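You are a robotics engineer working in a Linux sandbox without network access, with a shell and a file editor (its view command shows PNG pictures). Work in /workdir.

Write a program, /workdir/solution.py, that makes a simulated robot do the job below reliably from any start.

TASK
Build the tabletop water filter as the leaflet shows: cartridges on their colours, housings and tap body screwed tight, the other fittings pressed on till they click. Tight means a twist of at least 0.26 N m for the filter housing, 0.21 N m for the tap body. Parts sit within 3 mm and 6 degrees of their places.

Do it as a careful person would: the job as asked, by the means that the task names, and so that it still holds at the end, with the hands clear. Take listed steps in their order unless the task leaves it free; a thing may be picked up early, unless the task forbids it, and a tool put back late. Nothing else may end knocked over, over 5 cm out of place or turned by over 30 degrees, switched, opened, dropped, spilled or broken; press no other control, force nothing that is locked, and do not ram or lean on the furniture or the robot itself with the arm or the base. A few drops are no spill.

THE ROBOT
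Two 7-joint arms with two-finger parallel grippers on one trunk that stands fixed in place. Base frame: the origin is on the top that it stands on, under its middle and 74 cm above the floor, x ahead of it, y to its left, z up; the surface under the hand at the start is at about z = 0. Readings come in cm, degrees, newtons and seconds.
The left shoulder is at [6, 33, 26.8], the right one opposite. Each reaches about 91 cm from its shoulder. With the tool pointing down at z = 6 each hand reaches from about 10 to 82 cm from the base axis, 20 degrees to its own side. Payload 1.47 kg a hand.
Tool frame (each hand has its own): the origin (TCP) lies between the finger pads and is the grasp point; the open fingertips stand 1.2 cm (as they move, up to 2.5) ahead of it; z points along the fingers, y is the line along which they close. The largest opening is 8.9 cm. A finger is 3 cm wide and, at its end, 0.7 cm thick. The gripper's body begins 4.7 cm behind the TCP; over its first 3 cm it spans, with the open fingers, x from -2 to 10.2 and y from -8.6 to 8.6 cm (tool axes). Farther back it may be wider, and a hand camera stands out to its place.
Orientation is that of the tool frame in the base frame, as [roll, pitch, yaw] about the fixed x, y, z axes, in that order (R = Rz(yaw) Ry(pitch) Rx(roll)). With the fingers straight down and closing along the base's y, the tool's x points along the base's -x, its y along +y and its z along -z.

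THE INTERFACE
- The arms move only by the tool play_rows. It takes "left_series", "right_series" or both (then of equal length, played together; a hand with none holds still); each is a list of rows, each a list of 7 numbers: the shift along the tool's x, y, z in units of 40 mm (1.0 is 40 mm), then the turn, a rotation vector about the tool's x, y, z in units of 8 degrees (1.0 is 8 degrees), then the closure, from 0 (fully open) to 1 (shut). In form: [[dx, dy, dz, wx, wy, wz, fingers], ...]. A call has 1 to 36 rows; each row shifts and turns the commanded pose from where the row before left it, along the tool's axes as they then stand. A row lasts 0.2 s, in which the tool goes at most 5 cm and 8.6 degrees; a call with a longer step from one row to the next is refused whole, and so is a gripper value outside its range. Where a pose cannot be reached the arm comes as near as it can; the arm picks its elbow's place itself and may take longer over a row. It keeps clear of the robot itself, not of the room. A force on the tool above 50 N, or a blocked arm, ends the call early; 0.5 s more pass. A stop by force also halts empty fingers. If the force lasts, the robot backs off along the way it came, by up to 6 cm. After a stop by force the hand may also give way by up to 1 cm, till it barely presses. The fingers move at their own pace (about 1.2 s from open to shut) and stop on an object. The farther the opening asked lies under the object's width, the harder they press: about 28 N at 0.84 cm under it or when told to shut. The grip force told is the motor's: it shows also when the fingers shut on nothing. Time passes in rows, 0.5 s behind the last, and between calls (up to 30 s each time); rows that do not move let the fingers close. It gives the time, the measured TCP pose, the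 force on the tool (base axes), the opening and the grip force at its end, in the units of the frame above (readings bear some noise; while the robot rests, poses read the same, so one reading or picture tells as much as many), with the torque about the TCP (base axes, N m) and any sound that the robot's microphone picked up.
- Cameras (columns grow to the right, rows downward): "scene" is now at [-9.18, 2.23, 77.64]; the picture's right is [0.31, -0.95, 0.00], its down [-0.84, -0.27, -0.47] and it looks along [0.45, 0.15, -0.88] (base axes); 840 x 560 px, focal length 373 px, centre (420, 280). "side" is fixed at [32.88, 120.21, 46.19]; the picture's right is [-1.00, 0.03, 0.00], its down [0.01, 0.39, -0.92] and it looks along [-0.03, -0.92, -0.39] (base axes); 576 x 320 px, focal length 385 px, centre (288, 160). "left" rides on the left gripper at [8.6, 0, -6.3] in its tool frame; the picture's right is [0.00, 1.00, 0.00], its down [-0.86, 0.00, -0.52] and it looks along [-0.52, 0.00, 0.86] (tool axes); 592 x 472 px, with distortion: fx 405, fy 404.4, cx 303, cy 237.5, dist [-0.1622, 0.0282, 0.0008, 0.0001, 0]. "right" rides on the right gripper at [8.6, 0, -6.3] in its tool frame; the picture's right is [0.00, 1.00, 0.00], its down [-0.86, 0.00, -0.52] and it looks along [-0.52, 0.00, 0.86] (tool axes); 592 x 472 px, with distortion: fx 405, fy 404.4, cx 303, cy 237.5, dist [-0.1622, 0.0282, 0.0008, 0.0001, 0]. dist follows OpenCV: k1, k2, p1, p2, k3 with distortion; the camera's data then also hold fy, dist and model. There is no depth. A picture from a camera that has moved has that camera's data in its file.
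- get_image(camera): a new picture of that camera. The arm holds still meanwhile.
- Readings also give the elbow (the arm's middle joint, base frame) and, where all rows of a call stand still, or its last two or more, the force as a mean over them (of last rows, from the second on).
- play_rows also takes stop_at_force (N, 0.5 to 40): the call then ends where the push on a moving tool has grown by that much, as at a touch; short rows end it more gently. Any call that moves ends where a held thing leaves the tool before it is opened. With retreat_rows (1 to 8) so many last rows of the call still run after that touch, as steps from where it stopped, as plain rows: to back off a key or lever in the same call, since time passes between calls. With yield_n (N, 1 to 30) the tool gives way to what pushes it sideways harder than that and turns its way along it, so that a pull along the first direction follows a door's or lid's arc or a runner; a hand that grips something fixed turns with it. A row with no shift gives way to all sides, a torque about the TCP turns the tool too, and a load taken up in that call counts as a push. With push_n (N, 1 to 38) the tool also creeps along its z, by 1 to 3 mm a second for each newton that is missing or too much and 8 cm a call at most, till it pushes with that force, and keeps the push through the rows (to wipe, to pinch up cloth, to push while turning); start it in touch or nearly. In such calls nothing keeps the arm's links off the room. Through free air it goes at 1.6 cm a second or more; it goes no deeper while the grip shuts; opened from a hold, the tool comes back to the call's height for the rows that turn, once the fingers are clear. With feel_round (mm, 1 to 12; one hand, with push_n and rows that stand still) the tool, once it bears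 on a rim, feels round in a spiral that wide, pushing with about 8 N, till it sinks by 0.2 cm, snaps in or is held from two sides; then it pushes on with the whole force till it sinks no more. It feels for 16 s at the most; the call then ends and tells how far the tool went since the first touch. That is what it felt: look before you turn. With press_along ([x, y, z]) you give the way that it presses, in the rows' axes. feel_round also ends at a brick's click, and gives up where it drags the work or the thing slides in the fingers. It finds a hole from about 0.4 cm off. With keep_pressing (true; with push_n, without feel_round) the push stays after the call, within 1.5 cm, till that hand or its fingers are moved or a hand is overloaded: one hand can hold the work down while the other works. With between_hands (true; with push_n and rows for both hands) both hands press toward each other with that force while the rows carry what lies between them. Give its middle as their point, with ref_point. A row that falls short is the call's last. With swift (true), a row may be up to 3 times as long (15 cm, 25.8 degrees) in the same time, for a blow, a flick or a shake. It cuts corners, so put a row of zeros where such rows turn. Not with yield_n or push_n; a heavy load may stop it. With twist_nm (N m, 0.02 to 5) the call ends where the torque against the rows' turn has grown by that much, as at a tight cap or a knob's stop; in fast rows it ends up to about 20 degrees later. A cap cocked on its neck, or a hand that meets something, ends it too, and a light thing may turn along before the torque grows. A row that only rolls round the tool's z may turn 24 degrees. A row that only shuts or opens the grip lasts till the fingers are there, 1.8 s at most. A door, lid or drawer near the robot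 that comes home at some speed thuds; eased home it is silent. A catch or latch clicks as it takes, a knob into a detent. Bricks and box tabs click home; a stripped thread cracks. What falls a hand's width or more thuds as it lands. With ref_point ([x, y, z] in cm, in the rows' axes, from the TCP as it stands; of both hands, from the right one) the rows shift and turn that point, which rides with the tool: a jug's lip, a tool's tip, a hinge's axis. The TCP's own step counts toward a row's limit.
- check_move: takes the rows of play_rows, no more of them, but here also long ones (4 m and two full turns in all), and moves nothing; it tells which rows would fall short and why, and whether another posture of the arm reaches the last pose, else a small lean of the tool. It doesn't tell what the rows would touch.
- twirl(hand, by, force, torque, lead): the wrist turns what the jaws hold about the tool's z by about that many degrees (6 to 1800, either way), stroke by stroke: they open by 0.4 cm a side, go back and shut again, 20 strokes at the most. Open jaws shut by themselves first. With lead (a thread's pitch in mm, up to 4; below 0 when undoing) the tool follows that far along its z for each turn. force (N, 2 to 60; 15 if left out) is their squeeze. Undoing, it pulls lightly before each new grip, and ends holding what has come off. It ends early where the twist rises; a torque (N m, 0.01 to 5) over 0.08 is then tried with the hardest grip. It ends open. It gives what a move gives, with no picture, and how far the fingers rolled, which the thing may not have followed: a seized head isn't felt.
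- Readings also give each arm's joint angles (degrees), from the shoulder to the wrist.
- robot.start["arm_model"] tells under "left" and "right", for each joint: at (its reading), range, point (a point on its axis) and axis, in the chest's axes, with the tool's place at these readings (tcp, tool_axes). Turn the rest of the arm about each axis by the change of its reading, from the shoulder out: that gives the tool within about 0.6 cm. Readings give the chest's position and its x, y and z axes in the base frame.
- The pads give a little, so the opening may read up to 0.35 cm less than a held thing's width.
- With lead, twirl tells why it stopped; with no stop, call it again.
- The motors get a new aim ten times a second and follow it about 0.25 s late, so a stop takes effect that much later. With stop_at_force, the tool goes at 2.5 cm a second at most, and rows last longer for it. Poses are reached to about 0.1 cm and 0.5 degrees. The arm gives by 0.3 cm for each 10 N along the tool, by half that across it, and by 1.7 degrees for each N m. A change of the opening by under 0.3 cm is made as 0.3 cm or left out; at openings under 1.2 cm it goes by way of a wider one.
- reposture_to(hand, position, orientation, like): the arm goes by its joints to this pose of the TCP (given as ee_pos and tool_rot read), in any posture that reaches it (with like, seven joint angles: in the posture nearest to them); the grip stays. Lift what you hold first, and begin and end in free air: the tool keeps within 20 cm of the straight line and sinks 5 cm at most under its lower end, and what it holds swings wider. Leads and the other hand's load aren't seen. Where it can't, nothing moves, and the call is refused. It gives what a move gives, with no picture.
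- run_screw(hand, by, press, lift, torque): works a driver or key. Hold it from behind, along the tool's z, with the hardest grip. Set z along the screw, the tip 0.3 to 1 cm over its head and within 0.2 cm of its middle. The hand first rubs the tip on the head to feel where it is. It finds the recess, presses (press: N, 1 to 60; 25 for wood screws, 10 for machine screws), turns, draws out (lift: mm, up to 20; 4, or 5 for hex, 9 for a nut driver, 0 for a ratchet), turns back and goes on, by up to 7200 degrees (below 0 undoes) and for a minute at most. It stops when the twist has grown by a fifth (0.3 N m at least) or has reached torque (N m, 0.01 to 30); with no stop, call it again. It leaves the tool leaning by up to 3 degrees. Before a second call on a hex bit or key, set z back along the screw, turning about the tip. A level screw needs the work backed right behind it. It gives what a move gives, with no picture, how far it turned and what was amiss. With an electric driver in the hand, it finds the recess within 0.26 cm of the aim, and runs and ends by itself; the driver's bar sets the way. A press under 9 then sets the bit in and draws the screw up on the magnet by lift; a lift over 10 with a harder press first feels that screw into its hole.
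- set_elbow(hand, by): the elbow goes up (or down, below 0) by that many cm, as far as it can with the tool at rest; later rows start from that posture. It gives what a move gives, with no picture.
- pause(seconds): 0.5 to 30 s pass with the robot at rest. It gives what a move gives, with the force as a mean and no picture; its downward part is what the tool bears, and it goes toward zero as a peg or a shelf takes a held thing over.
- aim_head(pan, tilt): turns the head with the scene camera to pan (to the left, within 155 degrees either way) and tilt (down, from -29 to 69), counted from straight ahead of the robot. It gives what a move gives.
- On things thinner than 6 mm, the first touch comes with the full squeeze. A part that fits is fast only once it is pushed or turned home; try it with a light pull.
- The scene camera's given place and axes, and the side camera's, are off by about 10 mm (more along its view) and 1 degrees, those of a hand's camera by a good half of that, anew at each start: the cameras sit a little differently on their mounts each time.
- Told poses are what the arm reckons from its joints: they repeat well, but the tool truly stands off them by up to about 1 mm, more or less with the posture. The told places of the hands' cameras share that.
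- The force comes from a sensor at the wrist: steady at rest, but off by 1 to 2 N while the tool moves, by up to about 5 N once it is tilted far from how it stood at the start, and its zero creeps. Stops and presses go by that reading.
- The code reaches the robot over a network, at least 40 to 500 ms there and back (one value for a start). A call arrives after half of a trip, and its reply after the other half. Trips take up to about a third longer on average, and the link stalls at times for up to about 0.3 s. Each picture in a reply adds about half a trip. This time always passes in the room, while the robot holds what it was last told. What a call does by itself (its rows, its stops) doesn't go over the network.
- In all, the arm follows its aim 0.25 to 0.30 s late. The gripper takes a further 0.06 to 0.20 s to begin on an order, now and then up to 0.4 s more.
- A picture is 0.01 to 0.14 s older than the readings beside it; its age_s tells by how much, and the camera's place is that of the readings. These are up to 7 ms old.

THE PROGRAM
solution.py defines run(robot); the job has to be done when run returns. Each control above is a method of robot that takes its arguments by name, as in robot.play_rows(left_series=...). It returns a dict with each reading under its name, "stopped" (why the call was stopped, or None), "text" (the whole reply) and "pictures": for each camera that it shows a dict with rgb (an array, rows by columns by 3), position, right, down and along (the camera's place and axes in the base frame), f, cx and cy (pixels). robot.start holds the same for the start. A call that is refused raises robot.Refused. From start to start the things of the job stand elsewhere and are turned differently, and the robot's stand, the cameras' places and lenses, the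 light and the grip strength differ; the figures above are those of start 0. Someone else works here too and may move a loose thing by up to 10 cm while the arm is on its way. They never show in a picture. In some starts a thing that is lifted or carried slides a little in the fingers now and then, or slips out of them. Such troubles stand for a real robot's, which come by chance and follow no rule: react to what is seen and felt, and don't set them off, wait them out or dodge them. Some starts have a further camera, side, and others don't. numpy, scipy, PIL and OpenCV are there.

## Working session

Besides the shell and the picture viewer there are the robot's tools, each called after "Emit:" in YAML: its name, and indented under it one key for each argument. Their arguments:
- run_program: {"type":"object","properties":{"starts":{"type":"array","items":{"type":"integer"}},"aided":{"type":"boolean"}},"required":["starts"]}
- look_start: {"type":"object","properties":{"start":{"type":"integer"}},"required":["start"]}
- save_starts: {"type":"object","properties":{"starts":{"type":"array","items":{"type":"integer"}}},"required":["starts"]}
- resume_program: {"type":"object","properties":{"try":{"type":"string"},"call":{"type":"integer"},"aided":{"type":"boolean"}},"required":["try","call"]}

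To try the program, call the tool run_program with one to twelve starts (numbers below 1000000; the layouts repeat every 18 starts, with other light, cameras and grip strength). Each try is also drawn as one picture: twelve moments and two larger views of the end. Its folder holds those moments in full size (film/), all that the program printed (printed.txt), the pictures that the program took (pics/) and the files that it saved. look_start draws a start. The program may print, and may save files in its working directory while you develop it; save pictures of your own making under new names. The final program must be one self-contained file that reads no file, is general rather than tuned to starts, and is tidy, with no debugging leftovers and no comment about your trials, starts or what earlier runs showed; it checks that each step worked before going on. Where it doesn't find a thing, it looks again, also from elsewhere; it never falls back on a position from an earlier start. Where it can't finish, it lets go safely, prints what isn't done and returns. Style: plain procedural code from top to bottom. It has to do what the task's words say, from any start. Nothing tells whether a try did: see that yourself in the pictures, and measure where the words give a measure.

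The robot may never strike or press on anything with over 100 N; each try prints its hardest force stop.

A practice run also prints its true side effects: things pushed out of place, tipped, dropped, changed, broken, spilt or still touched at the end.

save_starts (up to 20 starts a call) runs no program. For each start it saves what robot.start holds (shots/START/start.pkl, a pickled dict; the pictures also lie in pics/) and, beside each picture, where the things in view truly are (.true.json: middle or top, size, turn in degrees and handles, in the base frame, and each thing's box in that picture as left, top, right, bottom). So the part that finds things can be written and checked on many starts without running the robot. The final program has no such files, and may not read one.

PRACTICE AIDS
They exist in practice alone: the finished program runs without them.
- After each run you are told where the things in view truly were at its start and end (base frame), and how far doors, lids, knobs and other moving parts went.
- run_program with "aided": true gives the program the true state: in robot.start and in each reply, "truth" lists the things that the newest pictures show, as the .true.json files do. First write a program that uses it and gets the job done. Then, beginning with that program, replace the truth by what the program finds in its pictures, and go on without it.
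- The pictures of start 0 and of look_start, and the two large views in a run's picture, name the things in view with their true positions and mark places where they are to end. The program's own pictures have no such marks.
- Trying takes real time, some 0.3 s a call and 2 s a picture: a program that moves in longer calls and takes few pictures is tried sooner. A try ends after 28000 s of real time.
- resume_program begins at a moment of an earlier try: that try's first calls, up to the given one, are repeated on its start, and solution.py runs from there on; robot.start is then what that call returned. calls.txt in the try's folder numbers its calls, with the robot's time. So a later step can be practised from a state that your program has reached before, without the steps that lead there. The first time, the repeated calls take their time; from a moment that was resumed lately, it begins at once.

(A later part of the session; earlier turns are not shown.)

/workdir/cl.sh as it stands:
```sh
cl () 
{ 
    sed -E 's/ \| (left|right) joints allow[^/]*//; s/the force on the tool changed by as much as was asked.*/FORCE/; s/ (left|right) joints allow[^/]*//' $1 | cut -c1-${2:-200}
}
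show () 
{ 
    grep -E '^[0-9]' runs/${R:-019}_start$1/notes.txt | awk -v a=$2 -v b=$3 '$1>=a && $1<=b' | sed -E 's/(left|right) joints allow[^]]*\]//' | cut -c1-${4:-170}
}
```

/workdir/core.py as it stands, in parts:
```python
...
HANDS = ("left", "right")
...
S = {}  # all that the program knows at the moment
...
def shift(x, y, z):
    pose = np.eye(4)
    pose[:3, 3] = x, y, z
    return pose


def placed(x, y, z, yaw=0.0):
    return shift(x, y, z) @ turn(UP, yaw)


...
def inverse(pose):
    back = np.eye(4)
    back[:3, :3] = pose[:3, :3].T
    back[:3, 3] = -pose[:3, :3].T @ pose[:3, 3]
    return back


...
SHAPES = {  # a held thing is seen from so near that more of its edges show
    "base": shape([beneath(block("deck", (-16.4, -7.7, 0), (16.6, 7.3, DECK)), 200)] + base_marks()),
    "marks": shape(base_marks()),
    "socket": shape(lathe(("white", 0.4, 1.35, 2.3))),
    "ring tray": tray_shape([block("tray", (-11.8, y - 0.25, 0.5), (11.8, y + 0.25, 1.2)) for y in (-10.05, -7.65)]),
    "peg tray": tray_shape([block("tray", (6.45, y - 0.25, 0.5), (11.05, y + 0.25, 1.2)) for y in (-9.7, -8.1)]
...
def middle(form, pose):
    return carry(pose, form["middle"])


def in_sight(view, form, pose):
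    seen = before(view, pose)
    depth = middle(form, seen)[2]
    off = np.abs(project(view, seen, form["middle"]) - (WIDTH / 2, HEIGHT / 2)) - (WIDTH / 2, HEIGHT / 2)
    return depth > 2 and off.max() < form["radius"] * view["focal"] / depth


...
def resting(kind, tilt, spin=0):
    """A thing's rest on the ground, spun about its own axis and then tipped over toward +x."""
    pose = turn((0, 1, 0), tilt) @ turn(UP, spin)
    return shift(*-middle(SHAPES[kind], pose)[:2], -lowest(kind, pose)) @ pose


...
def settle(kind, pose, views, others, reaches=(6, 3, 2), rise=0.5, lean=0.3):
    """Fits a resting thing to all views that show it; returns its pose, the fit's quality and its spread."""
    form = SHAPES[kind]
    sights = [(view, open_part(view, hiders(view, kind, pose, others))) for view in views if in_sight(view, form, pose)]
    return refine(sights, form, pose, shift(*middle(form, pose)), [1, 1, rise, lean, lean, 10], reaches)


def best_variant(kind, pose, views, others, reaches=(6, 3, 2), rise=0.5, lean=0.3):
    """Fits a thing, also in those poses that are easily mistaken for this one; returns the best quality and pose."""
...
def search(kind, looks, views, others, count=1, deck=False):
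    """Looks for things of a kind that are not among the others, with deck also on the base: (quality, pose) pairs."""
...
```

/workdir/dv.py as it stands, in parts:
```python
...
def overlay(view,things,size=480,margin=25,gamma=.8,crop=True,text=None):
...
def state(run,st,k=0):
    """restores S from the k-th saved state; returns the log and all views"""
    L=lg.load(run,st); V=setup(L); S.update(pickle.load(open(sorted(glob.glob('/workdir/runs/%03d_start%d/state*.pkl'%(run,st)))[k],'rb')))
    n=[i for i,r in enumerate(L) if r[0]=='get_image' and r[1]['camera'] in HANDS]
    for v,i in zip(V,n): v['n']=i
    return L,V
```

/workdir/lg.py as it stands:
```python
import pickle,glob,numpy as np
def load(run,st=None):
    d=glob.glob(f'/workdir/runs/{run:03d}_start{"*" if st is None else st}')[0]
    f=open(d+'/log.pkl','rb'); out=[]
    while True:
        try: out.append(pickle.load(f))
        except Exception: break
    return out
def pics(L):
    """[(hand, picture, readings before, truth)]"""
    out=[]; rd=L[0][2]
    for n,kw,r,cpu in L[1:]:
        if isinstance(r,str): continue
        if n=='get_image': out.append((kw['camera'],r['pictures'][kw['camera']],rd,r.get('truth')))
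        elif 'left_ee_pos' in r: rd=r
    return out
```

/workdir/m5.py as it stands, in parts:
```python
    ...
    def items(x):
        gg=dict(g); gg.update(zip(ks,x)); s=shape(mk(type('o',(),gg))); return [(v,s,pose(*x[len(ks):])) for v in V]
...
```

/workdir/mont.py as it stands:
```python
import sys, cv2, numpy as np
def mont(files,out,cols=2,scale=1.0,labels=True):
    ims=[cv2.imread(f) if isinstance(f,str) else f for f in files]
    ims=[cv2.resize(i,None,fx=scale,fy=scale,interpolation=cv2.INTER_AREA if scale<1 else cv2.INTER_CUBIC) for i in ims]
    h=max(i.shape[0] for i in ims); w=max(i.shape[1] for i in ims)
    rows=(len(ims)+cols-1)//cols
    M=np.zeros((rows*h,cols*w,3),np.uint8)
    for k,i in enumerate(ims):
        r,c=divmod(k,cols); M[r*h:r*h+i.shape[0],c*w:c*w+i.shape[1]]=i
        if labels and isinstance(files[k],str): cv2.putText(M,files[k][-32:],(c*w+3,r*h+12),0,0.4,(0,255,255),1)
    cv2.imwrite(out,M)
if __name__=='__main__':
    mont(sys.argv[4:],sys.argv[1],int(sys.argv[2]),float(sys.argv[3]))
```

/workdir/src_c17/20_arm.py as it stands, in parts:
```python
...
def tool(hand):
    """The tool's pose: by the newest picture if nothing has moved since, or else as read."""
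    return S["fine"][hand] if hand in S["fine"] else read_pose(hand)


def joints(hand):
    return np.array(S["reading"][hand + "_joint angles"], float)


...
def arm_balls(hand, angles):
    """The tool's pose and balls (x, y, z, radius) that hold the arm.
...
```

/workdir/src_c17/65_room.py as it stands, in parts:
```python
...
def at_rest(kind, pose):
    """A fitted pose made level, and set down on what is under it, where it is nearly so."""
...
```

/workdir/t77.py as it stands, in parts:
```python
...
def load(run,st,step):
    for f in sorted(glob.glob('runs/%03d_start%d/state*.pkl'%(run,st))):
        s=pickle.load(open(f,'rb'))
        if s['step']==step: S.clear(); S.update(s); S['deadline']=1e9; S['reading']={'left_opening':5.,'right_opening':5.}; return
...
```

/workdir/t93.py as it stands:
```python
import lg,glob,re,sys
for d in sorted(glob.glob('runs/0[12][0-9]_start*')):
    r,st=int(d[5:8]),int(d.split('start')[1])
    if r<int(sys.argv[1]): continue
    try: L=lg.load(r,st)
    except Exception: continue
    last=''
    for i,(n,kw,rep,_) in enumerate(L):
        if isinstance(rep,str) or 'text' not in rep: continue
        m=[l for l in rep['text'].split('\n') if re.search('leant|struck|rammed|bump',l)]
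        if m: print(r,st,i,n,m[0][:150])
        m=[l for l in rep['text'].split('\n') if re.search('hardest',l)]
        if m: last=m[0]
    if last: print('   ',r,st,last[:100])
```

```bash
cd /workdir && cat > t122.py <<'E'
from dv import *
core.note=lambda *a,**k:None
k=len(glob.glob('/workdir/runs/024_start322/state*.pkl'))-1
L,V=state(24,322,k)
vs=[v for v in V if v['n']>212]
f=SHAPES['housing']
pose=placed(54.8,35.2,0,0)@resting('housing',180)
ims=[]
for v in vs:
    if in_sight(v,f,pose):
        p,q,_=settle('housing',pose,[v],[],(12,8,5,3,2),0.3,8)
        print(v['n'],middle(f,p),'%.2f'%q,p[:3,2])
        if len(ims)<8: ims.append(overlay(v,[(f,p)],340,40,text='%d'%v['n']))
p,q,_=settle('housing',pose,vs,[],(12,8,5,3,2),0.3,8); print(middle(f,p),q,p[:3,2])
mont(ims,'v/a.jpg',4,1)
E
python3 t122.py
```

```text
214 [55.32 35.16  4.99] 0.18 [ 0.08 -0.11 -0.99]
218 [54.9  35.13  5.1 ] 0.06 [ 0.02 -0.01 -1.  ]
220 [55.65 35.41  5.25] 0.28 [-0.03 -0.05 -1.  ]
223 [54.3  35.15  5.23] 0.17 [ 0.02 -0.15 -0.99]
227 [55.8  35.32  5.16] 0.25 [-0.11 -0.05 -0.99]
229 [55.14 35.16  5.19] 0.18 [ 0.1  -0.07 -0.99]
231 [54.73 34.84  5.12] 0.13 [ 0.06  0.04 -1.  ]
250 [54.8 35.2  5.1] 0.00 [ 0.  0. -1.]
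252 [54.8 35.2  5.1] 0.00 [ 0.  0. -1.]
256 [54.8 35.2  5.1] 0.00 [ 0.  0. -1.]
273 [55.77 35.32  5.16] 0.26 [-0.11 -0.04 -0.99]
275 [55.09 35.15  5.04] 0.19 [ 0.09 -0.07 -0.99]
277 [54.83 34.57  5.14] 0.12 [-0.06 -0.01 -1.  ]
296 [54.8 35.2  5.1] 0.00 [ 0.  0. -1.]
298 [54.8 35.2  5.1] 0.00 [ 0.  0. -1.]
302 [54.8 35.2  5.1] 0.00 [ 0.  0. -1.]
[55.11 35.13  5.28] 0.1614428901081959 [ 0.09 -0.07 -0.99]
```

View /workdir/v/a.jpg

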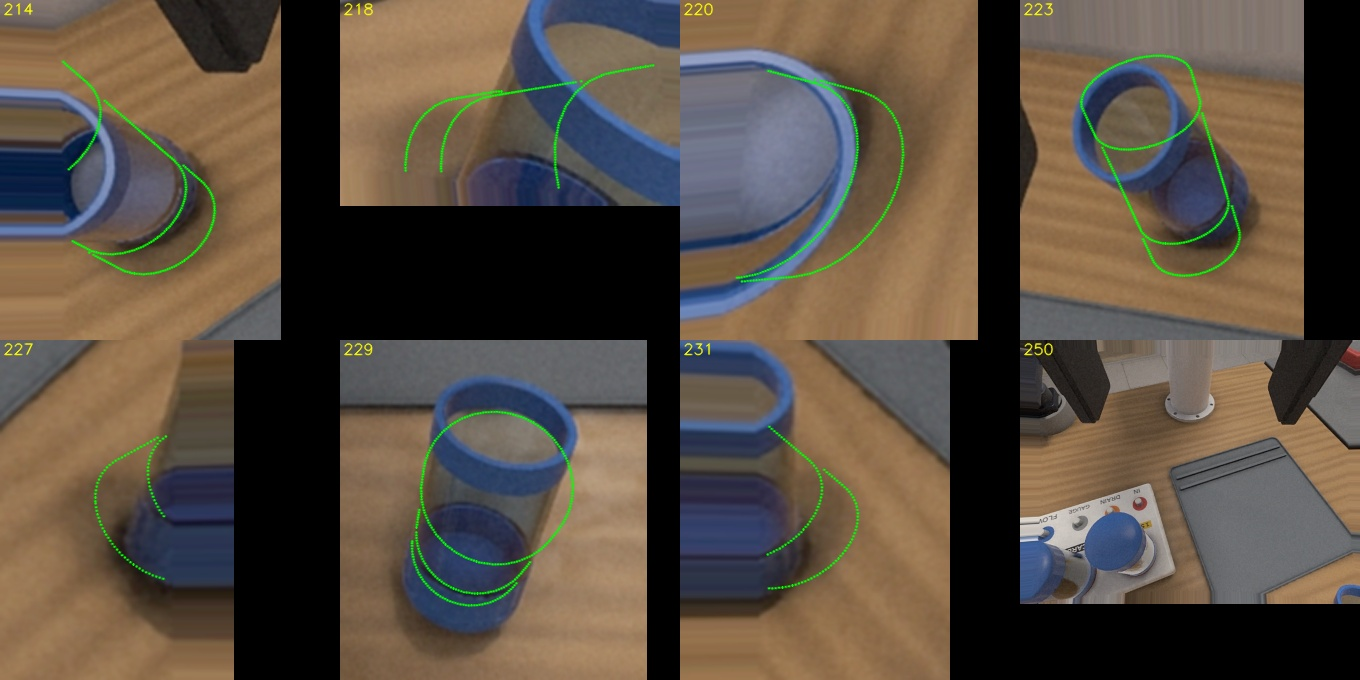

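```bash
cd /workdir && nproc && cat > t123.py <<'E'
import sys,re
from dv import *
from multiprocessing import Pool
core.note=lambda *a,**k:None
def job(a):
    run,st=a; out=[]
    L,V=state(run,st,0); vs={v['n']:v for v in V}
    lines=[l for l in open('/workdir/runs/%03d_start%d/notes.txt'%(run,st)) if l[0].isdigit()]
    for i,l in enumerate(lines):
        m=re.match(r'(\d+) \d+ PLAN (ring|tap washer) (left|right) (\w+) .*\[(.*)\]',l)
        if m and ' see ' in lines[i+1] and ' down ' in lines[i+2]:
            kind=m[2]; at=[float(x) for x in m[5].split()]; n=int(lines[i+1].split()[0]); short=float(re.search(r'down (ring|tap washer) (\S+)',lines[i+2])[2])
            v=vs[n]; q,p=best_variant(kind,shift(*at),[v],[],(20,10,5,3),0.3,0.3)
            out.append('%s %s %.2f/%.2f'%(kind[-6:][0],m[3][0],p[2,3]-at_rest(kind,p)[2,3],short))
    return st,out
with Pool(4) as P:
    for st,out in P.imap(job,[(24,s) for s in (310,312,313,314,315,316,317,318,319,320,321,322)]+[(22,207),(22,214),(22,203),(22,211)]): print(st,' | '.join(out[:9]))
E
time python3 t123.py; grep -n "def at_rest" -A22 src/65_room.py; grep -n "def supports" -B2 -A16 src/65_room.py
```

```text
2
310 r l -0.01/-0.13 | r l -0.00/-0.16 | r r -0.03/-0.18 | w r -0.04/0.01
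312 r l -0.03/0.58 | r l 0.02/-0.18 | r r -0.01/-0.18 | r r 0.03/-0.27 | w r -0.01/0.02 | w r 0.02/0.00
313 r l -0.02/-0.06 | r l -0.02/-0.07 | r l -0.04/-0.07 | r l -0.04/-0.06 | w l -0.07/-0.04
314 r l -0.01/-0.06 | r l 0.00/-0.07 | r r -0.09/-0.11 | w r -0.03/-0.01
315 r l 0.04/-0.14 | r l -0.01/-0.22 | r r -0.08/-0.15 | w l 0.09/0.37 | w l -0.03/-0.01
316 r l 0.03/-0.08 | r l 0.04/-0.08 | r r 0.38/0.27 | r r 0.39/0.25 | r r 0.34/0.23 | r r 0.40/0.25 | r r 0.41/0.28 | r r 0.39/0.25 | r r 0.37/0.26
317 r l 0.00/-0.05 | r l 0.01/-0.06 | r l 0.02/-0.06 | w r 0.04/0.00
318 r l -0.01/-0.06 | r l 0.02/-0.07 | r l 0.03/-0.09 | w l 0.01/0.03
319 r l -0.03/-0.05 | r l 0.04/-0.09 | r l 0.00/-0.08 | w l 0.03/0.00
320 r l -0.01/-0.07 | r r 0.08/-0.05 | r r 0.09/-0.05 | w r 0.04/-0.02
321 r r -0.13/-0.14 | r r -0.07/-0.12 | r r -0.09/-0.23 | w r -0.01/0.02
322 r r 0.03/-0.20 | r l 0.03/-0.08 | r r 0.07/-0.06
207 r l 0.02/-0.07 | r l -0.05/-0.02 | w l 0.05/0.24 | w l -0.00/-0.05
214 r r -0.06/-0.26 | r l 0.03/-0.05 | r l 0.02/-0.03 | r r -0.06/-0.07 | w r 0.08/-0.07
203 r l -0.06/-0.18 | r r -0.00/-0.12 | r r 0.02/-0.22 | w r 0.10/-0.04
211 r l -0.06/-0.17 | r l -0.03/-0.14 | r l -0.00/-0.17 | w l -0.04/0.00
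123:def at_rest(kind, pose):
124-    """A fitted pose made level, and set down on what is under it, where it is nearly so."""
125-    centre = middle(SHAPES[kind], pose)
126-    if abs(pose[2, 2]) > np.cos(np.radians(4)):
127-        level = turn(UP, bearing(pose[:3, 0])) @ turn((1, 0, 0), 0 if upright(pose) else 180)
128-    elif abs(pose[2, 2]) < 0.07 and kind in ROUND:
129-        level = turn(UP, bearing(pose[:3, 2])) @ turn((0, 1, 0), 90)
130-    else:
131-        level = pose
132-    pose = shift(*(centre - middle(SHAPES[kind], level))) @ level
133-    sink = min((lowest(kind, pose) - height for height in supports(kind, centre)), key=abs)
134-    return raised(pose, -sink) if abs(sink) < 0.45 else pose
109-
110-
111:def supports(kind, point):
112-    """The heights at which a thing may rest above a point."""
113-    heights, off_deck = [0.0], np.inf
114-    for thing in S["things"]:
115-        x, y, _ = np.abs(carry(inverse(thing["pose"]), point))
116-        if thing["kind"] in TRAYS and max(x, y) < 12.6:
117-            heights = [0.5, 1.2] if kind in ("ring", "tap washer") else [0.5]
118-        if thing["kind"] == "base":
119-            off_deck = max(x - 16.5, y - 7.5)
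120-    return [DECK] if off_deck < 0 else heights + [DECK] * int(off_deck < 2)
121-
122-
123-def at_rest(kind, pose):
124-    """A fitted pose made level, and set down on what is under it, where it is nearly so."""
125-    centre = middle(SHAPES[kind], pose)
126-    if abs(pose[2, 2]) > np.cos(np.radians(4)):
127-        level = turn(UP, bearing(pose[:3, 0])) @ turn((1, 0, 0), 0 if upright(pose) else 180)
real	0m13.621s
user	0m23.670s
sys	0m2.247s
```

```bash
cd /workdir && . ./cl.sh; grep -n -E "TROUBLE|LOST" runs/024_start{317,318,312,315}/notes.txt | cut -c1-330; grep -n -i "force\|50 N" runs/024_start317/notes.txt | grep -v "changed by as much" | cut -c1-300 | head; timeout 200 python3 t93.py 24 2>&1 | tail -20
```

```text
runs/024_start317/notes.txt:156:296 612 TROUBLE the spot for the mineral cartridge is not free left joints allow a turn about the tool's z of: [200.0, -150.0] / stopped in row 5 (left hand): the force on the tool changed by as much as was asked; the commanded pose now lies on the row's line, as far along as the tool got
runs/024_start318/notes.txt:70:159 308 LOST it is not where it was left joints allow a turn about the tool's z of: [190.0, -160.0]
runs/024_start318/notes.txt:86:206 398 TROUBLE there is no free way for the right hand right joints allow a turn about the tool's z of: [180.0, -30.0]
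runs/024_start312/notes.txt:6:48 118 TROUBLE the fingers met something beside the ring left joints allow a turn about the tool's z of: [20.0, -340.0] / stopped in row 10 (left hand): the force on the tool changed by as much as was asked; the commanded pose now lies on the row's line, as far along as the tool got
runs/024_start312/notes.txt:130:246 619 TROUBLE the fingers did not get the tap washer right joints allow a turn about the tool's z of: [200.0, -220.0]
runs/024_start312/notes.txt:133:250 626 LOST it is not where it was right joints allow a turn about the tool's z of: [190.0, -250.0]
runs/024_start312/notes.txt:279:524 1236 LOST it has slipped out of the fingers left joints allow a turn about the tool's z of: [210.0, -130.0] / heard: thud / stopped in row 14 (left hand): the held thing left the tool; the commanded pose is now the measured one
runs/024_start312/notes.txt:285:535 1268 LOST it has slipped out of the fingers left joints allow a turn about the tool's z of: [230.0, -280.0] / heard: thud / stopped in row 7 (left hand): the held thing left the tool; the commanded pose is now the measured one
runs/024_start315/notes.txt:125:237 543 TROUBLE the fingers met something beside the tap washer left joints allow a turn about the tool's z of: [40.0, -230.0]
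runs/024_start315/notes.txt:264:499 1073 LOST it has slipped out of the fingers left joints allow a turn about the tool's z of: [20.0, -360.0] / heard: thud / stopped in row 15 (left hand): the held thing left the tool; the commanded pose is now the measured one
    24 317 stops so far: 1, the hardest at 50 N
```

```bash
cd /workdir && . ./cl.sh; R=024 show 317 285 312 200; cat > t124.py <<'E'
from dv import *
L=lg.load(24,317)
for i,(n,kw,r,_) in enumerate(L):
    if not isinstance(r,str) and r.get('stopped') and 'as much as was asked' not in r['stopped'] and 'twist' not in r['stopped'] and 'torque' not in r['stopped']:
        print(i,n,{k:(len(v) if 'series' in k else v) for k,v in kw.items()},r['stopped'][:300]); 
        for j in (i-2,i-1,i,i+1):
            rr=L[j][2]
            if 'left_ee_pos' in rr: print('   ',j,L[j][0],[ (np.array(rr[h+'_ee_pos']),np.array(rr[h+'_tool_rot']),np.array(rr[h+'_contact_force']),rr[h+'_opening']) for h in HANDS])
E
python3 t124.py; R=024 show 312 240 256 170;  R=024 show 318 200 212 170
```

```text
288 597 see mineral cartridge 0.73 [-0.02 0.03 0.12 -0.09 -0.06 -0.05] 1
289 601 down mineral cartridge 0.02 [0.02 0.06 0 0.09 0.16 0.08] None
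290 602 grip mineral cartridge 3.19 27.9
295 610 held mineral cartridge 0.58 [-0.04 0 -0.02 0.01 -0.20 -0.51] | 0.58 [-0.04 0 -0.02 -0.02 -0.34 -0.52]
296 612 set mineral cartridge 1.19
296 612 TROUBLE the spot for the mineral cartridge is not free  / stopped in row 5 (left hand): the force on the tool changed by as much as was asked; the commanded pose now lies on the row's line, as
300 616 PLAN drip grid right True 0 0.04 1.28 0.80 [36.5 -44.7 0.50]
308 634 see drip grid 0.73 [-0.03 0.02 0.01 -0.01 0.01 -0.13] 1
309 637 down drip grid 0.02 [-0.01 0.02 -0.02 -0.31 -0.30 0.25] None
310 639 grip drip grid 1.25 28.1
298 play_rows {'left_series': 2} stopped in row 2 (left hand): the force on the tool passed its limit at 50 N (the readings are from after the stop); the commanded pose is now the measured one
    296 play_rows [(array([19.19, -2.87,  8.38]), array([179.5,  58.3,  59.5]), array([-6.4,  5.5, 24. ]), 3.19), (array([-11.69, -71.03,  43.95]), array([-180. ,    0. , -115.1]), array([-0.2, -0.9, -0.1]), 7.18)]
    297 play_rows [(array([19.05, -2.9 ,  8.54]), array([179.2,  58.6,  59. ]), array([-0.6, -0.4,  1.6]), 3.19), (array([-11.68, -71.03,  43.96]), array([-180. ,    0. , -115.1]), array([-0.8, -0.4, -0.3]), 7.18)]
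    298 play_rows [(array([19.23, -2.78,  8.42]), array([179.9,  57.7,  60.3]), array([ 3.1,  3.4, -2.4]), 3.19), (array([-11.68, -71.03,  43.95]), array([-180. ,    0. , -115.1]), array([ 0.2, -1.2, -0.7]), 7.18)]
    299 play_rows [(array([19.11, -2.84,  8.46]), array([179.5,  58.5,  59.8]), array([0.5, 1.3, 0.1]), 3.76), (array([-11.68, -71.03,  43.96]), array([-180. ,    0. , -115.1]), array([ 0.2, -0.6, -0.9]), 7.18)]
244 614 see tap washer 0.63 [-0.04 0.09 0 -0.11 -0.08 0.38] 1
245 617 down tap washer 0.02 [0.06 0.03 -0.03 0.12 -0.13 -0.07] None
246 619 grip tap washer 2.11 10.0
246 619 TROUBLE the fingers did not get the tap washer 
248 623 PLAN tap washer right True 9.87 10.0 3.80 0.80 [23.5 -47.0 1.20]
250 626 see tap washer 0.13 [0.07 -0.23 0 0.12 0.06 -0.40] 1
250 626 LOST it is not where it was 
255 637 finds tap washer [[0.63 [24.5 -46.3 1.49] 1.00]]
255 637 PLAN tap washer right True 10.0 10.0 3.80 0.80 [24.5 -46.3 1.20]
203 391 fell short right 2 
205 396 fell short right 3 right hand out of reach, approached as far as the arm can: row 2 (row 2: the arm would meet the other arm; short by 2.9 cm and 0.0 degrees) / 
206 398 TROUBLE there is no free way for the right hand 
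210 405 held housing 0.35 [0.10 0 0.04 -0.07 -0.34 0.17] | 0.41 [-0.10 -0.02 0.39 -0.21 0.40 -0.24]
211 408 set housing 0.45
```

```bash
cd /workdir && cat src/30_move.py
```

```text
# ---------------------------------------------------------------- moving

CELL, MAP_CORNER, MAP_SHAPE = 0.25, np.array([-60.0, -120.0]), (640, 960)
TRAVEL_HEIGHT = 12.5  # what travels stays above every loose thing
ROLL_LIMIT = 165  # of the last joint
PARKS = (115, 160)  # bearings at which an idle arm's shoulder bulges away from the middle of the table


def cells(points):
    index = ((points[..., :2] - MAP_CORNER) / CELL).astype(int)
    return np.clip(index[..., 0], 0, MAP_SHAPE[0] - 1), np.clip(index[..., 1], 0, MAP_SHAPE[1] - 1)


def widened(heights, margin):
    size = 2 * int(round(margin / CELL)) + 1
    return cv2.dilate(heights, cv2.getStructuringElement(cv2.MORPH_ELLIPSE, (size, size)))


def headroom(heights, points):
    """How far the points stay above the height map at the least (over the last axis of a stack)."""
    return (points[..., 2] - heights[cells(points)]).min(axis=-1)


def polar(hand, pose):
    """A pose as bearing and distance from the shoulder, height, lean (two numbers) and yaw, both from the bearing."""
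    offset = pose[:3, 3] - S[hand]["points"][1]
    local = turn(UP, -bearing(offset)) @ pose
    lean = np.cross(-UP, local[:3, 2])
    angle = np.degrees(np.arctan2(np.linalg.norm(lean), -local[2, 2]))
    lean *= angle / max(np.linalg.norm(lean), 1e-9)
    yaw = bearing((nudged(np.eye(4), np.r_[0, 0, 0, -lean]) @ local)[:3, 0])
    return np.array([bearing(offset), np.hypot(*offset[:2]), pose[2, 3], lean[0], lean[1], yaw])


def from_polar(hand, values):
    around, distance, height, lean_x, lean_y, yaw = values
    x, y, _ = S[hand]["points"][1] + distance * heading(around)
    return nudged(placed(x, y, height, around), (0, 0, 0, lean_x, lean_y, 0)) @ pointing_down((0, 0, 0), yaw)


def rows_apart(start, goal, step=4.9):
    return max(np.linalg.norm((goal - start)[:3, 3]) / step, np.linalg.norm(turn_vector(inverse(start) @ goal)) / 8.4)


def line(start, goal, step=4.9):
    """Poses on the straight way to the goal, a row apart."""
    way, rotation = goal[:3, 3] - start[:3, 3], turn_vector(inverse(start) @ goal)
    count = int(rows_apart(start, goal, step)) + 1
    return [shift(*(way * k / count)) @ nudged(start, np.r_[0, 0, 0, rotation * k / count])
            for k in range(1, count + 1)]


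def through(start, corners):
    """Poses on the straight ways from corner to corner, a row apart."""
    poses = [start]
    for corner in corners:
        if np.abs(corner - poses[-1]).max() > 1e-3:
            poses += line(poses[-1], corner)
    return poses[1:]


def roll_sense(hand):
    """1 where the last joint turns the tool about its z, -1 where against it."""
    return np.sign(S[hand]["axes"][6] @ S[hand]["rest"][:3, 2])


def lean(pose):
    return np.degrees(np.arccos(np.clip(-pose[2, 2], -1, 1)))


def posture(hand, pose):
    """The joint angles that put the tool at the pose with the elbow up, or None."""
    angles, place = np.array([0, 0, 0, 100.0, 0, 80, 0]), polar(hand, pose)
    if place[1] > 84:
        return None
    home = polar(hand, forward(hand, angles)[0])
    angles[0] = np.sign(S[hand]["axes"][0][2]) * wrap(place[0] - home[0])
    angles[6] = roll_sense(hand) * home[5]
    for part in (0.5, 1):
        angles = solve(hand, angles, from_polar(hand, [place[0], *(home + part * (place - home))[1:5], 0]), 12)
        if angles is None:
            return None
    angles[6] = wrap(angles[6] + turn_vector(inverse(forward(hand, angles)[0]) @ pose)[2] * roll_sense(hand))
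    return angles if abs(angles[6]) < ROLL_LIMIT else None


def is_clear(hand, angles, points, others, room):
    """Whether the arm keeps off its joints' ends, the rest of the robot and the room."""
    if angles is None or joint_margin(hand, angles) < 6:
        return False
    apart, balls = self_gap(hand, angles, points[::3], others)
    return apart > S["margin"][0] and headroom(room["widest"], balls[12:, :3] - balls[12:, 3:] * UP) > 0.5


def follow(hand, angles, poses, points, others, room):
    """The joint angles after rows through the poses, or None where the arm cannot go or would touch something."""
    for pose in poses:
        angles = None if angles is None else solve(hand, angles, pose)
        if not is_clear(hand, angles, points, others, room):
            return None
    return angles


def rest_of_robot(hand):
    return np.vstack([MAST, standing_balls(OTHER[hand], joints(OTHER[hand]))])


def lacking_height(pose, points, room, floor):
    """How far the tool has to be raised to be above the floor and well above all that is under it."""
    skin = carry(pose, points)
    return max(2.2 - headroom(room["wide"], skin), floor - skin[:, 2].min())


def exits(pose, points, room, extra):
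    """The ways from a pose to the height of travel, as corners: straight up, or first back along a leaning tool."""
    ways = [[pose]]
    for lift in sorted({max(1.5 - headroom(room["roomy"], carry(pose, points)), 0), 0}, reverse=True):
        back = line(raised(pose, lift), raised(pose, lift) @ shift(0, 0, -11), 1)
        if lean(pose) > 10 and all(headroom(room["roomy"], carry(spot, points)) > 0.5 for spot in back):
            ways.append([pose, raised(pose, lift), back[-1]])
    return [way + [raised(way[-1], max(lacking_height(way[-1], points, room, TRAVEL_HEIGHT) + extra, 0))] for way in ways]


def sweep(stops, step):
    """Joint angles on the even way from stop to stop, at most step apart."""
    weights = (1, 1, 1, 1, 1, 1, 0.4)
    return [angles for first, last in pairwise(stops)
            for angles in np.linspace(first, last, int(np.abs((last - first) * weights).max() / step) + 2)[1:]]


def swings(hand, first, last):
    """The ways between two postures, as stops. With a load, those come first that keep it over the table."""
    def overhang(stops):
        spots = np.array([forward(hand, angles)[0][:3, 3] for angles in sweep(stops, 10)])
        return np.maximum(on_ground(S["beyond"], spots) + 12, 0).sum() // 12

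    ways = [first, last], [first, np.r_[first[0], last[1:]], last], [first, np.r_[last[0], first[1:]], last]
    return ways if S[hand]["load"] is None else sorted(ways, key=overhang)


def route(hand, start, angles, goal, points, room, others):
    """A free way to the goal: poses up, stops in joint angles, poses down, and the angles at its end; or None."""
    if np.linalg.norm((goal - start)[:2, 3]) < 6 and np.linalg.norm(turn_vector(inverse(start) @ goal)) < 35:
        level = line(raised(start, max(goal[2, 3] - start[2, 3], 0)), raised(goal, max(start[2, 3] - goal[2, 3], 0)), 1)
        lift = max(0.8 - min(headroom(room["near"], carry(pose, points)) for pose in level), 0)
        poses = through(start, [raised(start, level[0][2, 3] + lift - start[2, 3]), raised(level[-1], lift), goal])
        end = follow(hand, angles, poses, points, others, room)
        if end is not None:
            return poses, [], [], end
    for extra in (0.5, 5, 12):
        for out, into in product(exits(start, points, room, extra), exits(goal, points, room, extra)):
            up, down = through(start, out), through(into[-1], into[::-1])
            first, last = follow(hand, angles, up, points, others, room), posture(hand, into[-1])
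            end = follow(hand, last, down, points, others, room)
            if first is None or end is None:
                continue
            for stops in swings(hand, first, last):
                if all(lacking_height(forward(hand, angles)[0], points, room, TRAVEL_HEIGHT) < 0.7
                       and is_clear(hand, angles, points, others, room) for angles in sweep(stops, 6)):
                    return up, stops, down, end
    return None


def command(name, **arguments):
    """Calls one of the robot's controls and keeps its readings."""
    try:
        S["reading"], S["fine"] = getattr(S["robot"], name)(**arguments), {}
    except S["robot"].Refused as refusal:
        raise Trouble("a move was refused: %s" % refusal) from None
    S["heard"] += str(S["reading"].get("heard") or "")
    if "left the tool" in (S["reading"].get("stopped") or ""):
        raise Lost("it has slipped out of the fingers")
    return S["reading"]


def rows_through(start, poses, width):
    rows = []
    for pose in poses:
        step = inverse(start) @ pose
        closure = np.clip(1 - width / FULL_OPEN, 0, 1)
        rows.append([float(value) for value in (*step[:3, 3] / 4, *turn_vector(step) / 8, closure)])
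        start = pose
    return rows


def play(hand, poses, **options):
    """Takes the tool through the poses; returns why it stopped early, or None."""
    for first in range(0, len(poses), 34):
        part = poses[first:first + 34]
        part = line(tool(hand), part[0], 4.98) + part[1:]
        reply = command("play_rows", **{hand + "_series": rows_through(tool(hand), part, S[hand]["grip"])}, **options)
        if reply["stopped"]:
            return reply["stopped"]
    return None


def check_free(hand, stopped):
    """Checks that a move through free air has met nothing; the robot also stops by itself short of its own body."""
    if stopped and "near" not in stopped:
        S["bumps"] += 1
        raise (Halt if S["bumps"] > 2 else Trouble)("the %s arm has met something" % hand)


def go(hand, poses):
    """Takes the tool through the poses in free air; returns whether it got to the last."""
    if poses:
        check_free(hand, play(hand, poses + poses[-1:]))
    return not poses or np.linalg.norm(tool(hand)[:3, 3] - poses[-1][:3, 3]) < 0.6


def swing(hand, angles, halvings=3):
    """Takes the arm by its joints to the angles, in shorter swings if a long one is refused; returns whether it could."""
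    pose = forward(hand, angles)[0]
    rotation = Rotation.from_matrix(pose[:3, :3]).as_euler("xyz", degrees=True)
    try:
        reply = command("reposture_to", hand=hand, position=pose[:3, 3].tolist(), orientation=rotation.tolist(),
                        like=angles.tolist())
    except Trouble:
        return halvings > 0 and all(swing(hand, stop, halvings - 1) for stop in ((joints(hand) + angles) / 2, angles))
    check_free(hand, reply["stopped"])
    return not reply["stopped"]


def tool_points(hand):
    return hand_points(max(S[hand]["grip"], opening(hand)), S[hand]["load"])


def free_way(hand, goal, margins):
    """A route from where the arm is, with the first of the margins that allows one."""
    for S["margin"] in margins:
        way = route(hand, tool(hand), joints(hand), goal, tool_points(hand), S["room"], rest_of_robot(hand))
        if way:
            return way
    return None


def park_pose(hand):
    return from_polar(hand, [SIDE[hand] * S["park"], 42, 44, 0, 0, 0])


def choose_park(around):
    S["park"] = around
    for hand in HANDS:
        S[hand]["parked"] = posture(hand, park_pose(hand))


def back_off(hand):
    """Moves the tool a little, the way that takes the arm farthest from the rest of the robot."""
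    start, points, others, options = tool(hand), tool_points(hand), rest_of_robot(hand), []
    for *step, roll in product((-2.5, 0, 2.5), (-2.5, 0, 2.5), (0, 2.5), (-25, 0, 25)):
        poses = line(start, shift(*step) @ start @ turn(UP, roll), 1)
        angles = solve(hand, joints(hand), poses[-1], 12)
        if (angles is not None and joint_margin(hand, angles) > 6
                and all(headroom(S["room"]["near"], carry(pose, points)) > 0.3 for pose in poses)):
            options.append((self_gap(hand, angles, points, others)[0], poses))
    if options:
        play(hand, max(options, key=lambda option: option[0])[1], stop_at_force=8)


def drive(hand, up, stops, down, end):
    """Follows a route, in rows if the posture stays good that way, or else by joints; returns whether it got through."""
    corners = [tool(hand)] + up
    for pose, beyond in pairwise(forward(hand, angles)[0] for angles in sweep(stops, 1)):
        corners += [pose] if rows_apart(corners[-1], beyond) > 1 else []
    poses = through(tool(hand), corners + [forward(hand, last)[0] for last in stops[-1:]] + down)
    by_rows = follow(hand, joints(hand), poses, tool_points(hand), rest_of_robot(hand), S["room"])
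    if not stops or by_rows is not None and np.abs(by_rows - end).max() < 20:
        return go(hand, poses)
    return go(hand, up) and all(swing(hand, angles) for angles in sweep(stops, 80)) and go(hand, down)


def travel(hand, goal, detour=True):
    """Takes the tool to the goal through free air; out of a tight spot it backs off first, or goes by way of its park."""
    for attempt in range(4):
        way = free_way(hand, goal, MARGINS + (LAST_MARGIN,) * (attempt > 1))
        if way and drive(hand, *way):
            return
        note("no way" if not way else "fell short", hand, attempt, said())
        if detour and attempt == 1:
            park(hand)
        elif detour and attempt > 1 and not way:
            break
        else:
            back_off(hand)
    raise Trouble("there is no free way for the %s hand" % hand)


def is_parked(hand):
    return np.linalg.norm(tool(hand)[:3, 3] - park_pose(hand)[:3, 3]) < 2


def park(hand):
    """Takes the arm out of the way."""
    if not is_parked(hand):
        travel(hand, park_pose(hand), False)


def make_room(hand):
    """Parks the other arm; a hand that is close to that arm's shoulder is taken away first."""
    if not is_parked(OTHER[hand]) and np.linalg.norm((tool(hand)[:3, 3] - S[OTHER[hand]]["points"][1])[:2]) < 35:
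        with suppress(Trouble):
            park(hand)
    park(OTHER[hand])
```

```bash
cd /workdir && cat > t124.py <<'E'
from dv import *
core.note=lambda *a,**k:None
print(sorted(glob.glob('/workdir/runs/024_start317/state*')))
fs=sorted(glob.glob('/workdir/runs/024_start317/state*.pkl')); k=max(i for i,f in enumerate(fs) if int(f[-8:-4])<290)
L,V=state(24,317,k)
for j in range(291,300):
    rr=L[j][2]
    if 'left_ee_pos' in rr: print(j,L[j][0],np.array(rr['left_ee_pos']),np.array(rr['left_tool_rot']),np.array(rr['left_contact_force']),np.array(rr['left_torque']),np.array(rr['left_joint angles']))
S['reading']=L[296][2]; S['fine']={}
T=tool('left'); F=np.array(S['reading']['left_contact_force']); M=np.array(S['reading']['left_torque'])
r=np.cross(F,M)/F.dot(F)*100; print('line of force',T[:3,3]+r,'dir',F/np.linalg.norm(F),'tool frame',(inverse(T)[:3,:3]@r))
for t in S['things']: print('  %-18s'%t['kind'],middle(SHAPES[t['kind']],t['pose']),t.get('mounted'))
print(arm_balls('left',joints('left'))[-8:])
E
python3 t124.py; grep -n "PLAN mineral" runs/024_start317/notes.txt; ls runs/024_start317/film; python3 mont.py v/a.jpg 2 1.0 runs/024_start317/film/{09*,11*} ; sed -n 84,160p src/20_arm.py
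```

```text
['/workdir/runs/024_start317/state0044.pkl', '/workdir/runs/024_start317/state0058.pkl', '/workdir/runs/024_start317/state0081.pkl', '/workdir/runs/024_start317/state0106.pkl', '/workdir/runs/024_start317/state0118.pkl', '/workdir/runs/024_start317/state0128.pkl', '/workdir/runs/024_start317/state0138.pkl', '/workdir/runs/024_start317/state0168.pkl', '/workdir/runs/024_start317/state0201.pkl', '/workdir/runs/024_start317/state0244.pkl', '/workdir/runs/024_start317/state0261.pkl', '/workdir/runs/024_start317/state0280.pkl', '/workdir/runs/024_start317/state0300.pkl', '/workdir/runs/024_start317/state0322.pkl', '/workdir/runs/024_start317/state0403.pkl', '/workdir/runs/024_start317/state0416.pkl', '/workdir/runs/024_start317/state0453.pkl', '/workdir/runs/024_start317/state0489.pkl', '/workdir/runs/024_start317/state0527.pkl']
291 play_rows [ 20.63 -23.31  16.26] [179.9 -29.9 173.4] [ 0.   1.4 -1.2] [-0.2   0.03  0.08] [  67.1   37.7   -2.5   76.2   26.7   83.9 -128.8]
292 reposture_to [ 22.2  -14.94  22.75] [141.3  -9.8 -65.3] [ 0.4  1.4 -1.1] [-0.17  0.07  0.06] [ 68.8   5.7 -13.2 117.   46.5  64.6 -36.7]
293 reposture_to [19.06 -2.73 20.2 ] [179.8  60.1  59.7] [0.8 1.  0. ] [ 0.    0.03 -0.05] [ 78.6 -25.1 -32.9 157.8  68.6  47.5  54.8]
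294 play_rows [19.15 -2.85  9.78] [179.7  60.   60. ] [ 0.5  1.5 -0.5] [-0.08  0.04  0.02] [ 82.6   0.5 -38.4 155.6  89.7  57.2  27.9]
296 play_rows [19.19 -2.87  8.38] [179.5  58.3  59.5] [-6.4  5.5 24. ] [ 2.67 -1.61  0.91] [ 82.8   3.4 -37.7 154.9  91.2  57.2  26.4]
297 play_rows [19.05 -2.9   8.54] [179.2  58.6  59. ] [-0.6 -0.4  1.6] [ 0.09 -0.1   0.03] [ 82.6   3.  -37.4 155.   91.2  57.1  26.3]
298 play_rows [19.23 -2.78  8.42] [179.9  57.7  60.3] [ 3.1  3.4 -2.4] [-0.19  0.19 -0.1 ] [ 82.8   2.6 -37.3 155.2  91.2  55.8  27.2]
299 play_rows [19.11 -2.84  8.46] [179.5  58.5  59.8] [0.5 1.3 0.1] [-0.08  0.04  0.  ] [ 82.5   3.  -37.3 155.2  91.5  56.8  26.3]
line of force [25.93  7.93  7.7 ] dir [-0.25  0.22  0.94] tool frame [  7.26   0.42 -10.47]
  base               [34.05 -8.45  3.07] None
  ring tray          [37.44 22.9   0.59] None
  peg tray           [ 36.98 -45.23   2.79] None
  housing            [ 37.55 -13.44   9.3 ] True
  housing            [37.53  3.55  9.29] True
  housing            [37.54 -4.94  9.29] True
  green cartridge    [ 37.55 -13.44   8.35] True
  yellow cartridge   [37.53  3.56  8.34] True
  mineral cartridge  [ 17.6  -23.01   1.61] None
  ring               [37.53  3.55  3.95] True
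  ring               [37.54 -4.95  3.95] True
  ring               [ 37.55 -13.45   3.96] True
  red elbow          [ 26.47 -28.89   0.83] None
  orange elbow       [ 47.59 -22.21   0.83] None
  flow knob          [ 41.44 -35.87   1.63] None
  gauge              [ 18.55 -32.4    1.72] None
  drip grid          [ 36.54 -44.69   1.81] None
  black cartridge    [37.54 -4.94  8.34] True
  tap washer         [ 30.05 -13.95   4.06] True
  tap body           [ 12.85 -15.03   1.4 ] None
  drip well          [ 30.24 -20.65   4.62] True
  spout              [ 45.18 -52.78   5.97] None
(array([[ 0.27,  0.87, -0.43, 19.16],
       [ 0.45, -0.5 , -0.74, -2.84],
       [-0.85,  0.  , -0.52,  8.4 ],
       [ 0.  ,  0.  ,  0.  ,  1.  ]]), array([[ 6.  , 33.01,  6.01,  7.5 ],
       [ 4.5 , 33.01,  6.51,  7.3 ],
       [ 6.  , 33.01, 12.31,  6.7 ],
       [ 6.  , 33.01, 17.31,  6.7 ],
       [ 6.  , 33.01, 22.31,  6.9 ],
       [ 6.  , 33.01, 26.81,  5.8 ],
       [-0.94, 32.13, 26.81,  6.  ],
       [-1.89, 31.6 , 33.8 ,  5.5 ],
       [ 0.14, 31.49, 39.79,  5.5 ],
       [ 6.09, 32.3 , 38.79,  5.5 ],
       [ 6.13, 31.95, 44.78,  5.5 ],
       [ 6.18, 31.6 , 50.77,  5.5 ],
       [ 6.38, 24.06, 55.63,  5.5 ],
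       [ 9.92, 27.58, 55.81,  5.5 ],
       [13.46, 31.11, 56.  ,  5.5 ],
       [16.15, 21.38, 54.84,  5.5 ],
       [17.9 , 19.9 , 49.29,  5.  ],
       [19.66, 18.42, 43.75,  5.  ],
       [21.41, 16.94, 38.21,  5.  ],
       [23.17, 15.46, 32.66,  5.  ],
       [24.92, 13.98, 27.12,  5.  ],
       [27.3 , 14.68, 24.23,  5.  ],
       [29.8 , 15.6 , 21.51,  4.4 ],
       [27.67, 11.91, 18.89,  4.4 ],
       [25.54,  8.22, 16.27,  4.4 ],
       [21.97, 16.91, 25.4 ,  4.8 ],
       [19.92, 18.63, 31.87,  4.5 ],
       [27.22, 11.71, 28.45,  4.8 ],
       [27.33, 11.17, 23.43,  4.4 ]]))
150:280 580 PLAN mineral cartridge left False 30.0 60.0 3.20 0.80 [13.4 -22.5 1.61]
00_0s.png
01_42s.png
02_90s.png
03_133s.png
04_196s.png
05_284s.png
06_350s.png
07_491s.png
08_678s.png
09_840s.png
10_982s.png
11_1101s.png
def joint_margin(hand, angles):
    low, high = S[hand]["range"].T
    return min((angles - low).min(), (high - angles).min())


def arm_balls(hand, angles):
    """The tool's pose and balls (x, y, z, radius) that hold the arm.

    There are 5 for the column, 4 for the shoulder, 7 to the elbow, 9 to the flange and 4 for the wrist's bulges.
    """
    pose, points, axes = forward(hand, angles)
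    shoulder, elbow, wrist = points[1], points[3], points[4]
    upper = (points[2] - shoulder) / np.linalg.norm(points[2] - shoulder)
    fore = axes[4] * np.sign(axes[4] @ (wrist - elbow))
    bulge = -SIDE[hand] * axes[1]
    balls = [(shoulder - UP * 20.8, 7.5), (shoulder - (1.5, 0, 20.3), 7.3), (shoulder - UP * 14.5, 6.7),
             (shoulder - UP * 9.5, 6.7), (shoulder - UP * 4.5, 6.9), (shoulder, 5.8),
             (shoulder + 7 * bulge, 6.0), (shoulder + 8 * bulge + 7 * upper, 5.5),
             (shoulder + 6 * bulge + 13 * upper, 5.5)]
    balls += [(shoulder + k * upper, 5.5) for k in (12, 18, 24)]
    balls += [(elbow + k * axes[3], 5.5) for k in (-5, 0, 5)] + [(wrist - 30 * fore, 5.5)]
    balls += [(wrist - k * fore, 5.0) for k in (24, 18, 12, 6, 0)]
    outward, knuckle = SIDE[hand] * axes[5], (wrist + pose[:3, 3] - 24.7 * pose[:3, 2]) / 2
    balls += [(knuckle, 5.0)] + [(pose[:3, 3] - k * pose[:3, 2], 4.4) for k in (25, 20, 15)]
    balls += [(wrist + 4.5 * outward, 4.8), (wrist + 4.5 * outward - 7 * fore, 4.5), (wrist - 3.5 * outward, 4.8),
              (knuckle - 2 * outward + 3 * pose[:3, 2], 4.4)]
    return pose, np.array([[*centre, radius] for centre, radius in balls])


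MARGINS = ((1, 2.2), (1, 0.9), (0.2, 0.4), (-0.4, 0.6))  # room from the robot, and more from its arms; the roomiest first
LAST_MARGIN = (-1.2, 0.4)  # for a planned way that the arms' real postures have narrowed
MAST = np.array([[0, 0, 2, 6.8], [0, 0, 6, 6.5], [0, 0, 10, 6.0], [5, 0, 10.5, 3.5]]
                + [[-0.15 * k, 0, 11 + k, 3.5] for k in range(5, 66, 5)], float)


@lru_cache(maxsize=200)
def gripper_points(width):
    """Points on the gripper's skin in the tool frame: those of the fingers, and those of the rest."""
    tip, half = fingertip(width), width / 2
    fingers = [(x, side * (half + out), tip - back)
               for back, thick in ((0, 0.7), (0.8, 1.45), (1.7, 1.45), (2.6, 1.45), (3.5, 1.45), (4.4, 1.45))
               for x in (-1.5, -0.75, 0, 0.75, 1.5) for out in (0, thick) for side in (-1, 1)]
    swing = np.radians(54.15) - np.arcsin((half - 0.9) / 5.5)
    heel, knee = np.array([half + 1.45, tip - 4.4]), np.array([3.5 + 5.3 * np.cos(swing), 5.3 * np.sin(swing) - 8.95])
    rest = [(x, side * y, z) for part in np.linspace(1 / 6, 1, 6) for y, z in [heel + part * (knee - heel)]
            for x in np.array([-1, 0, 1]) * (1.5 if part < 0.7 else 0.9) for side in (-1, 1)]
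    rest += [(x, y, -5.0) for x in (-1.8, 0, 1.8) for y in np.linspace(-5.2, 5.2, 7)]
    for z, wide, long in ((-7.7, 2.4, 5.4), (-9.5, 3.3, 5.2), (-12, 3.9, 4.6)):
        rest += [(wide * np.cos(a), long * np.sin(a), z) for a in np.radians(np.arange(0, 360, 22.5))]
    rest += [(x, y, z) for x, z in ((6.9, -5.9), (9.0, -4.65), (10.3, -6.7), (8.2, -8.0), (-5.5, -10.5), (-5.5, -14.5))
             for y in (-1.4, 0, 1.4)]
    rest += [(x, 0, z) for x, z in ((6.5, -9.5), (5.0, -11.0))]
    return np.array(fingers, float), np.array(rest, float)


def hand_points(width, load=None):
    return np.vstack(gripper_points(width) + (() if load is None else (load,)))


def standing_balls(hand, angles):
    """Balls round an arm that stands still, with its gripper."""
    pose, balls = arm_balls(hand, angles)
    spots = np.array([(0, 0, -9, 5), (0, 5, -5, 4), (0, -5, -5, 4), (0, 4, 0, 2.5), (0, -4, 0, 2.5), (9, 0, -7, 3)], float)
    moving = np.vstack([balls[5:-4], np.c_[carry(pose, spots[:, :3]), spots[:, 3]]])
    return np.vstack([balls[:5], moving + (0, 0, 0, S["margin"][1])])


def self_gap(hand, angles, points, others):
    """The least distance of the arm and the given tool points from the rest of the robot, and the arm's balls."""
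    pose, balls = arm_balls(hand, angles)
    skin = carry(pose, points)
    fixed = np.vstack([others, balls[:5], balls[5:12] + (0, 0, 0, 0.7 * S["margin"][1])])
    gap = (np.linalg.norm(skin[:, None] - fixed[:, :3], axis=2) - fixed[:, 3]).min()
    for moving, still in ((balls[9:-4], others), (balls[19:-4], balls[:9])):
        apart = np.linalg.norm(moving[:, None, :3] - still[:, :3], axis=2) - moving[:, 3:] - still[:, 3]
        gap = min(gap, apart.min())
    return gap, balls
```

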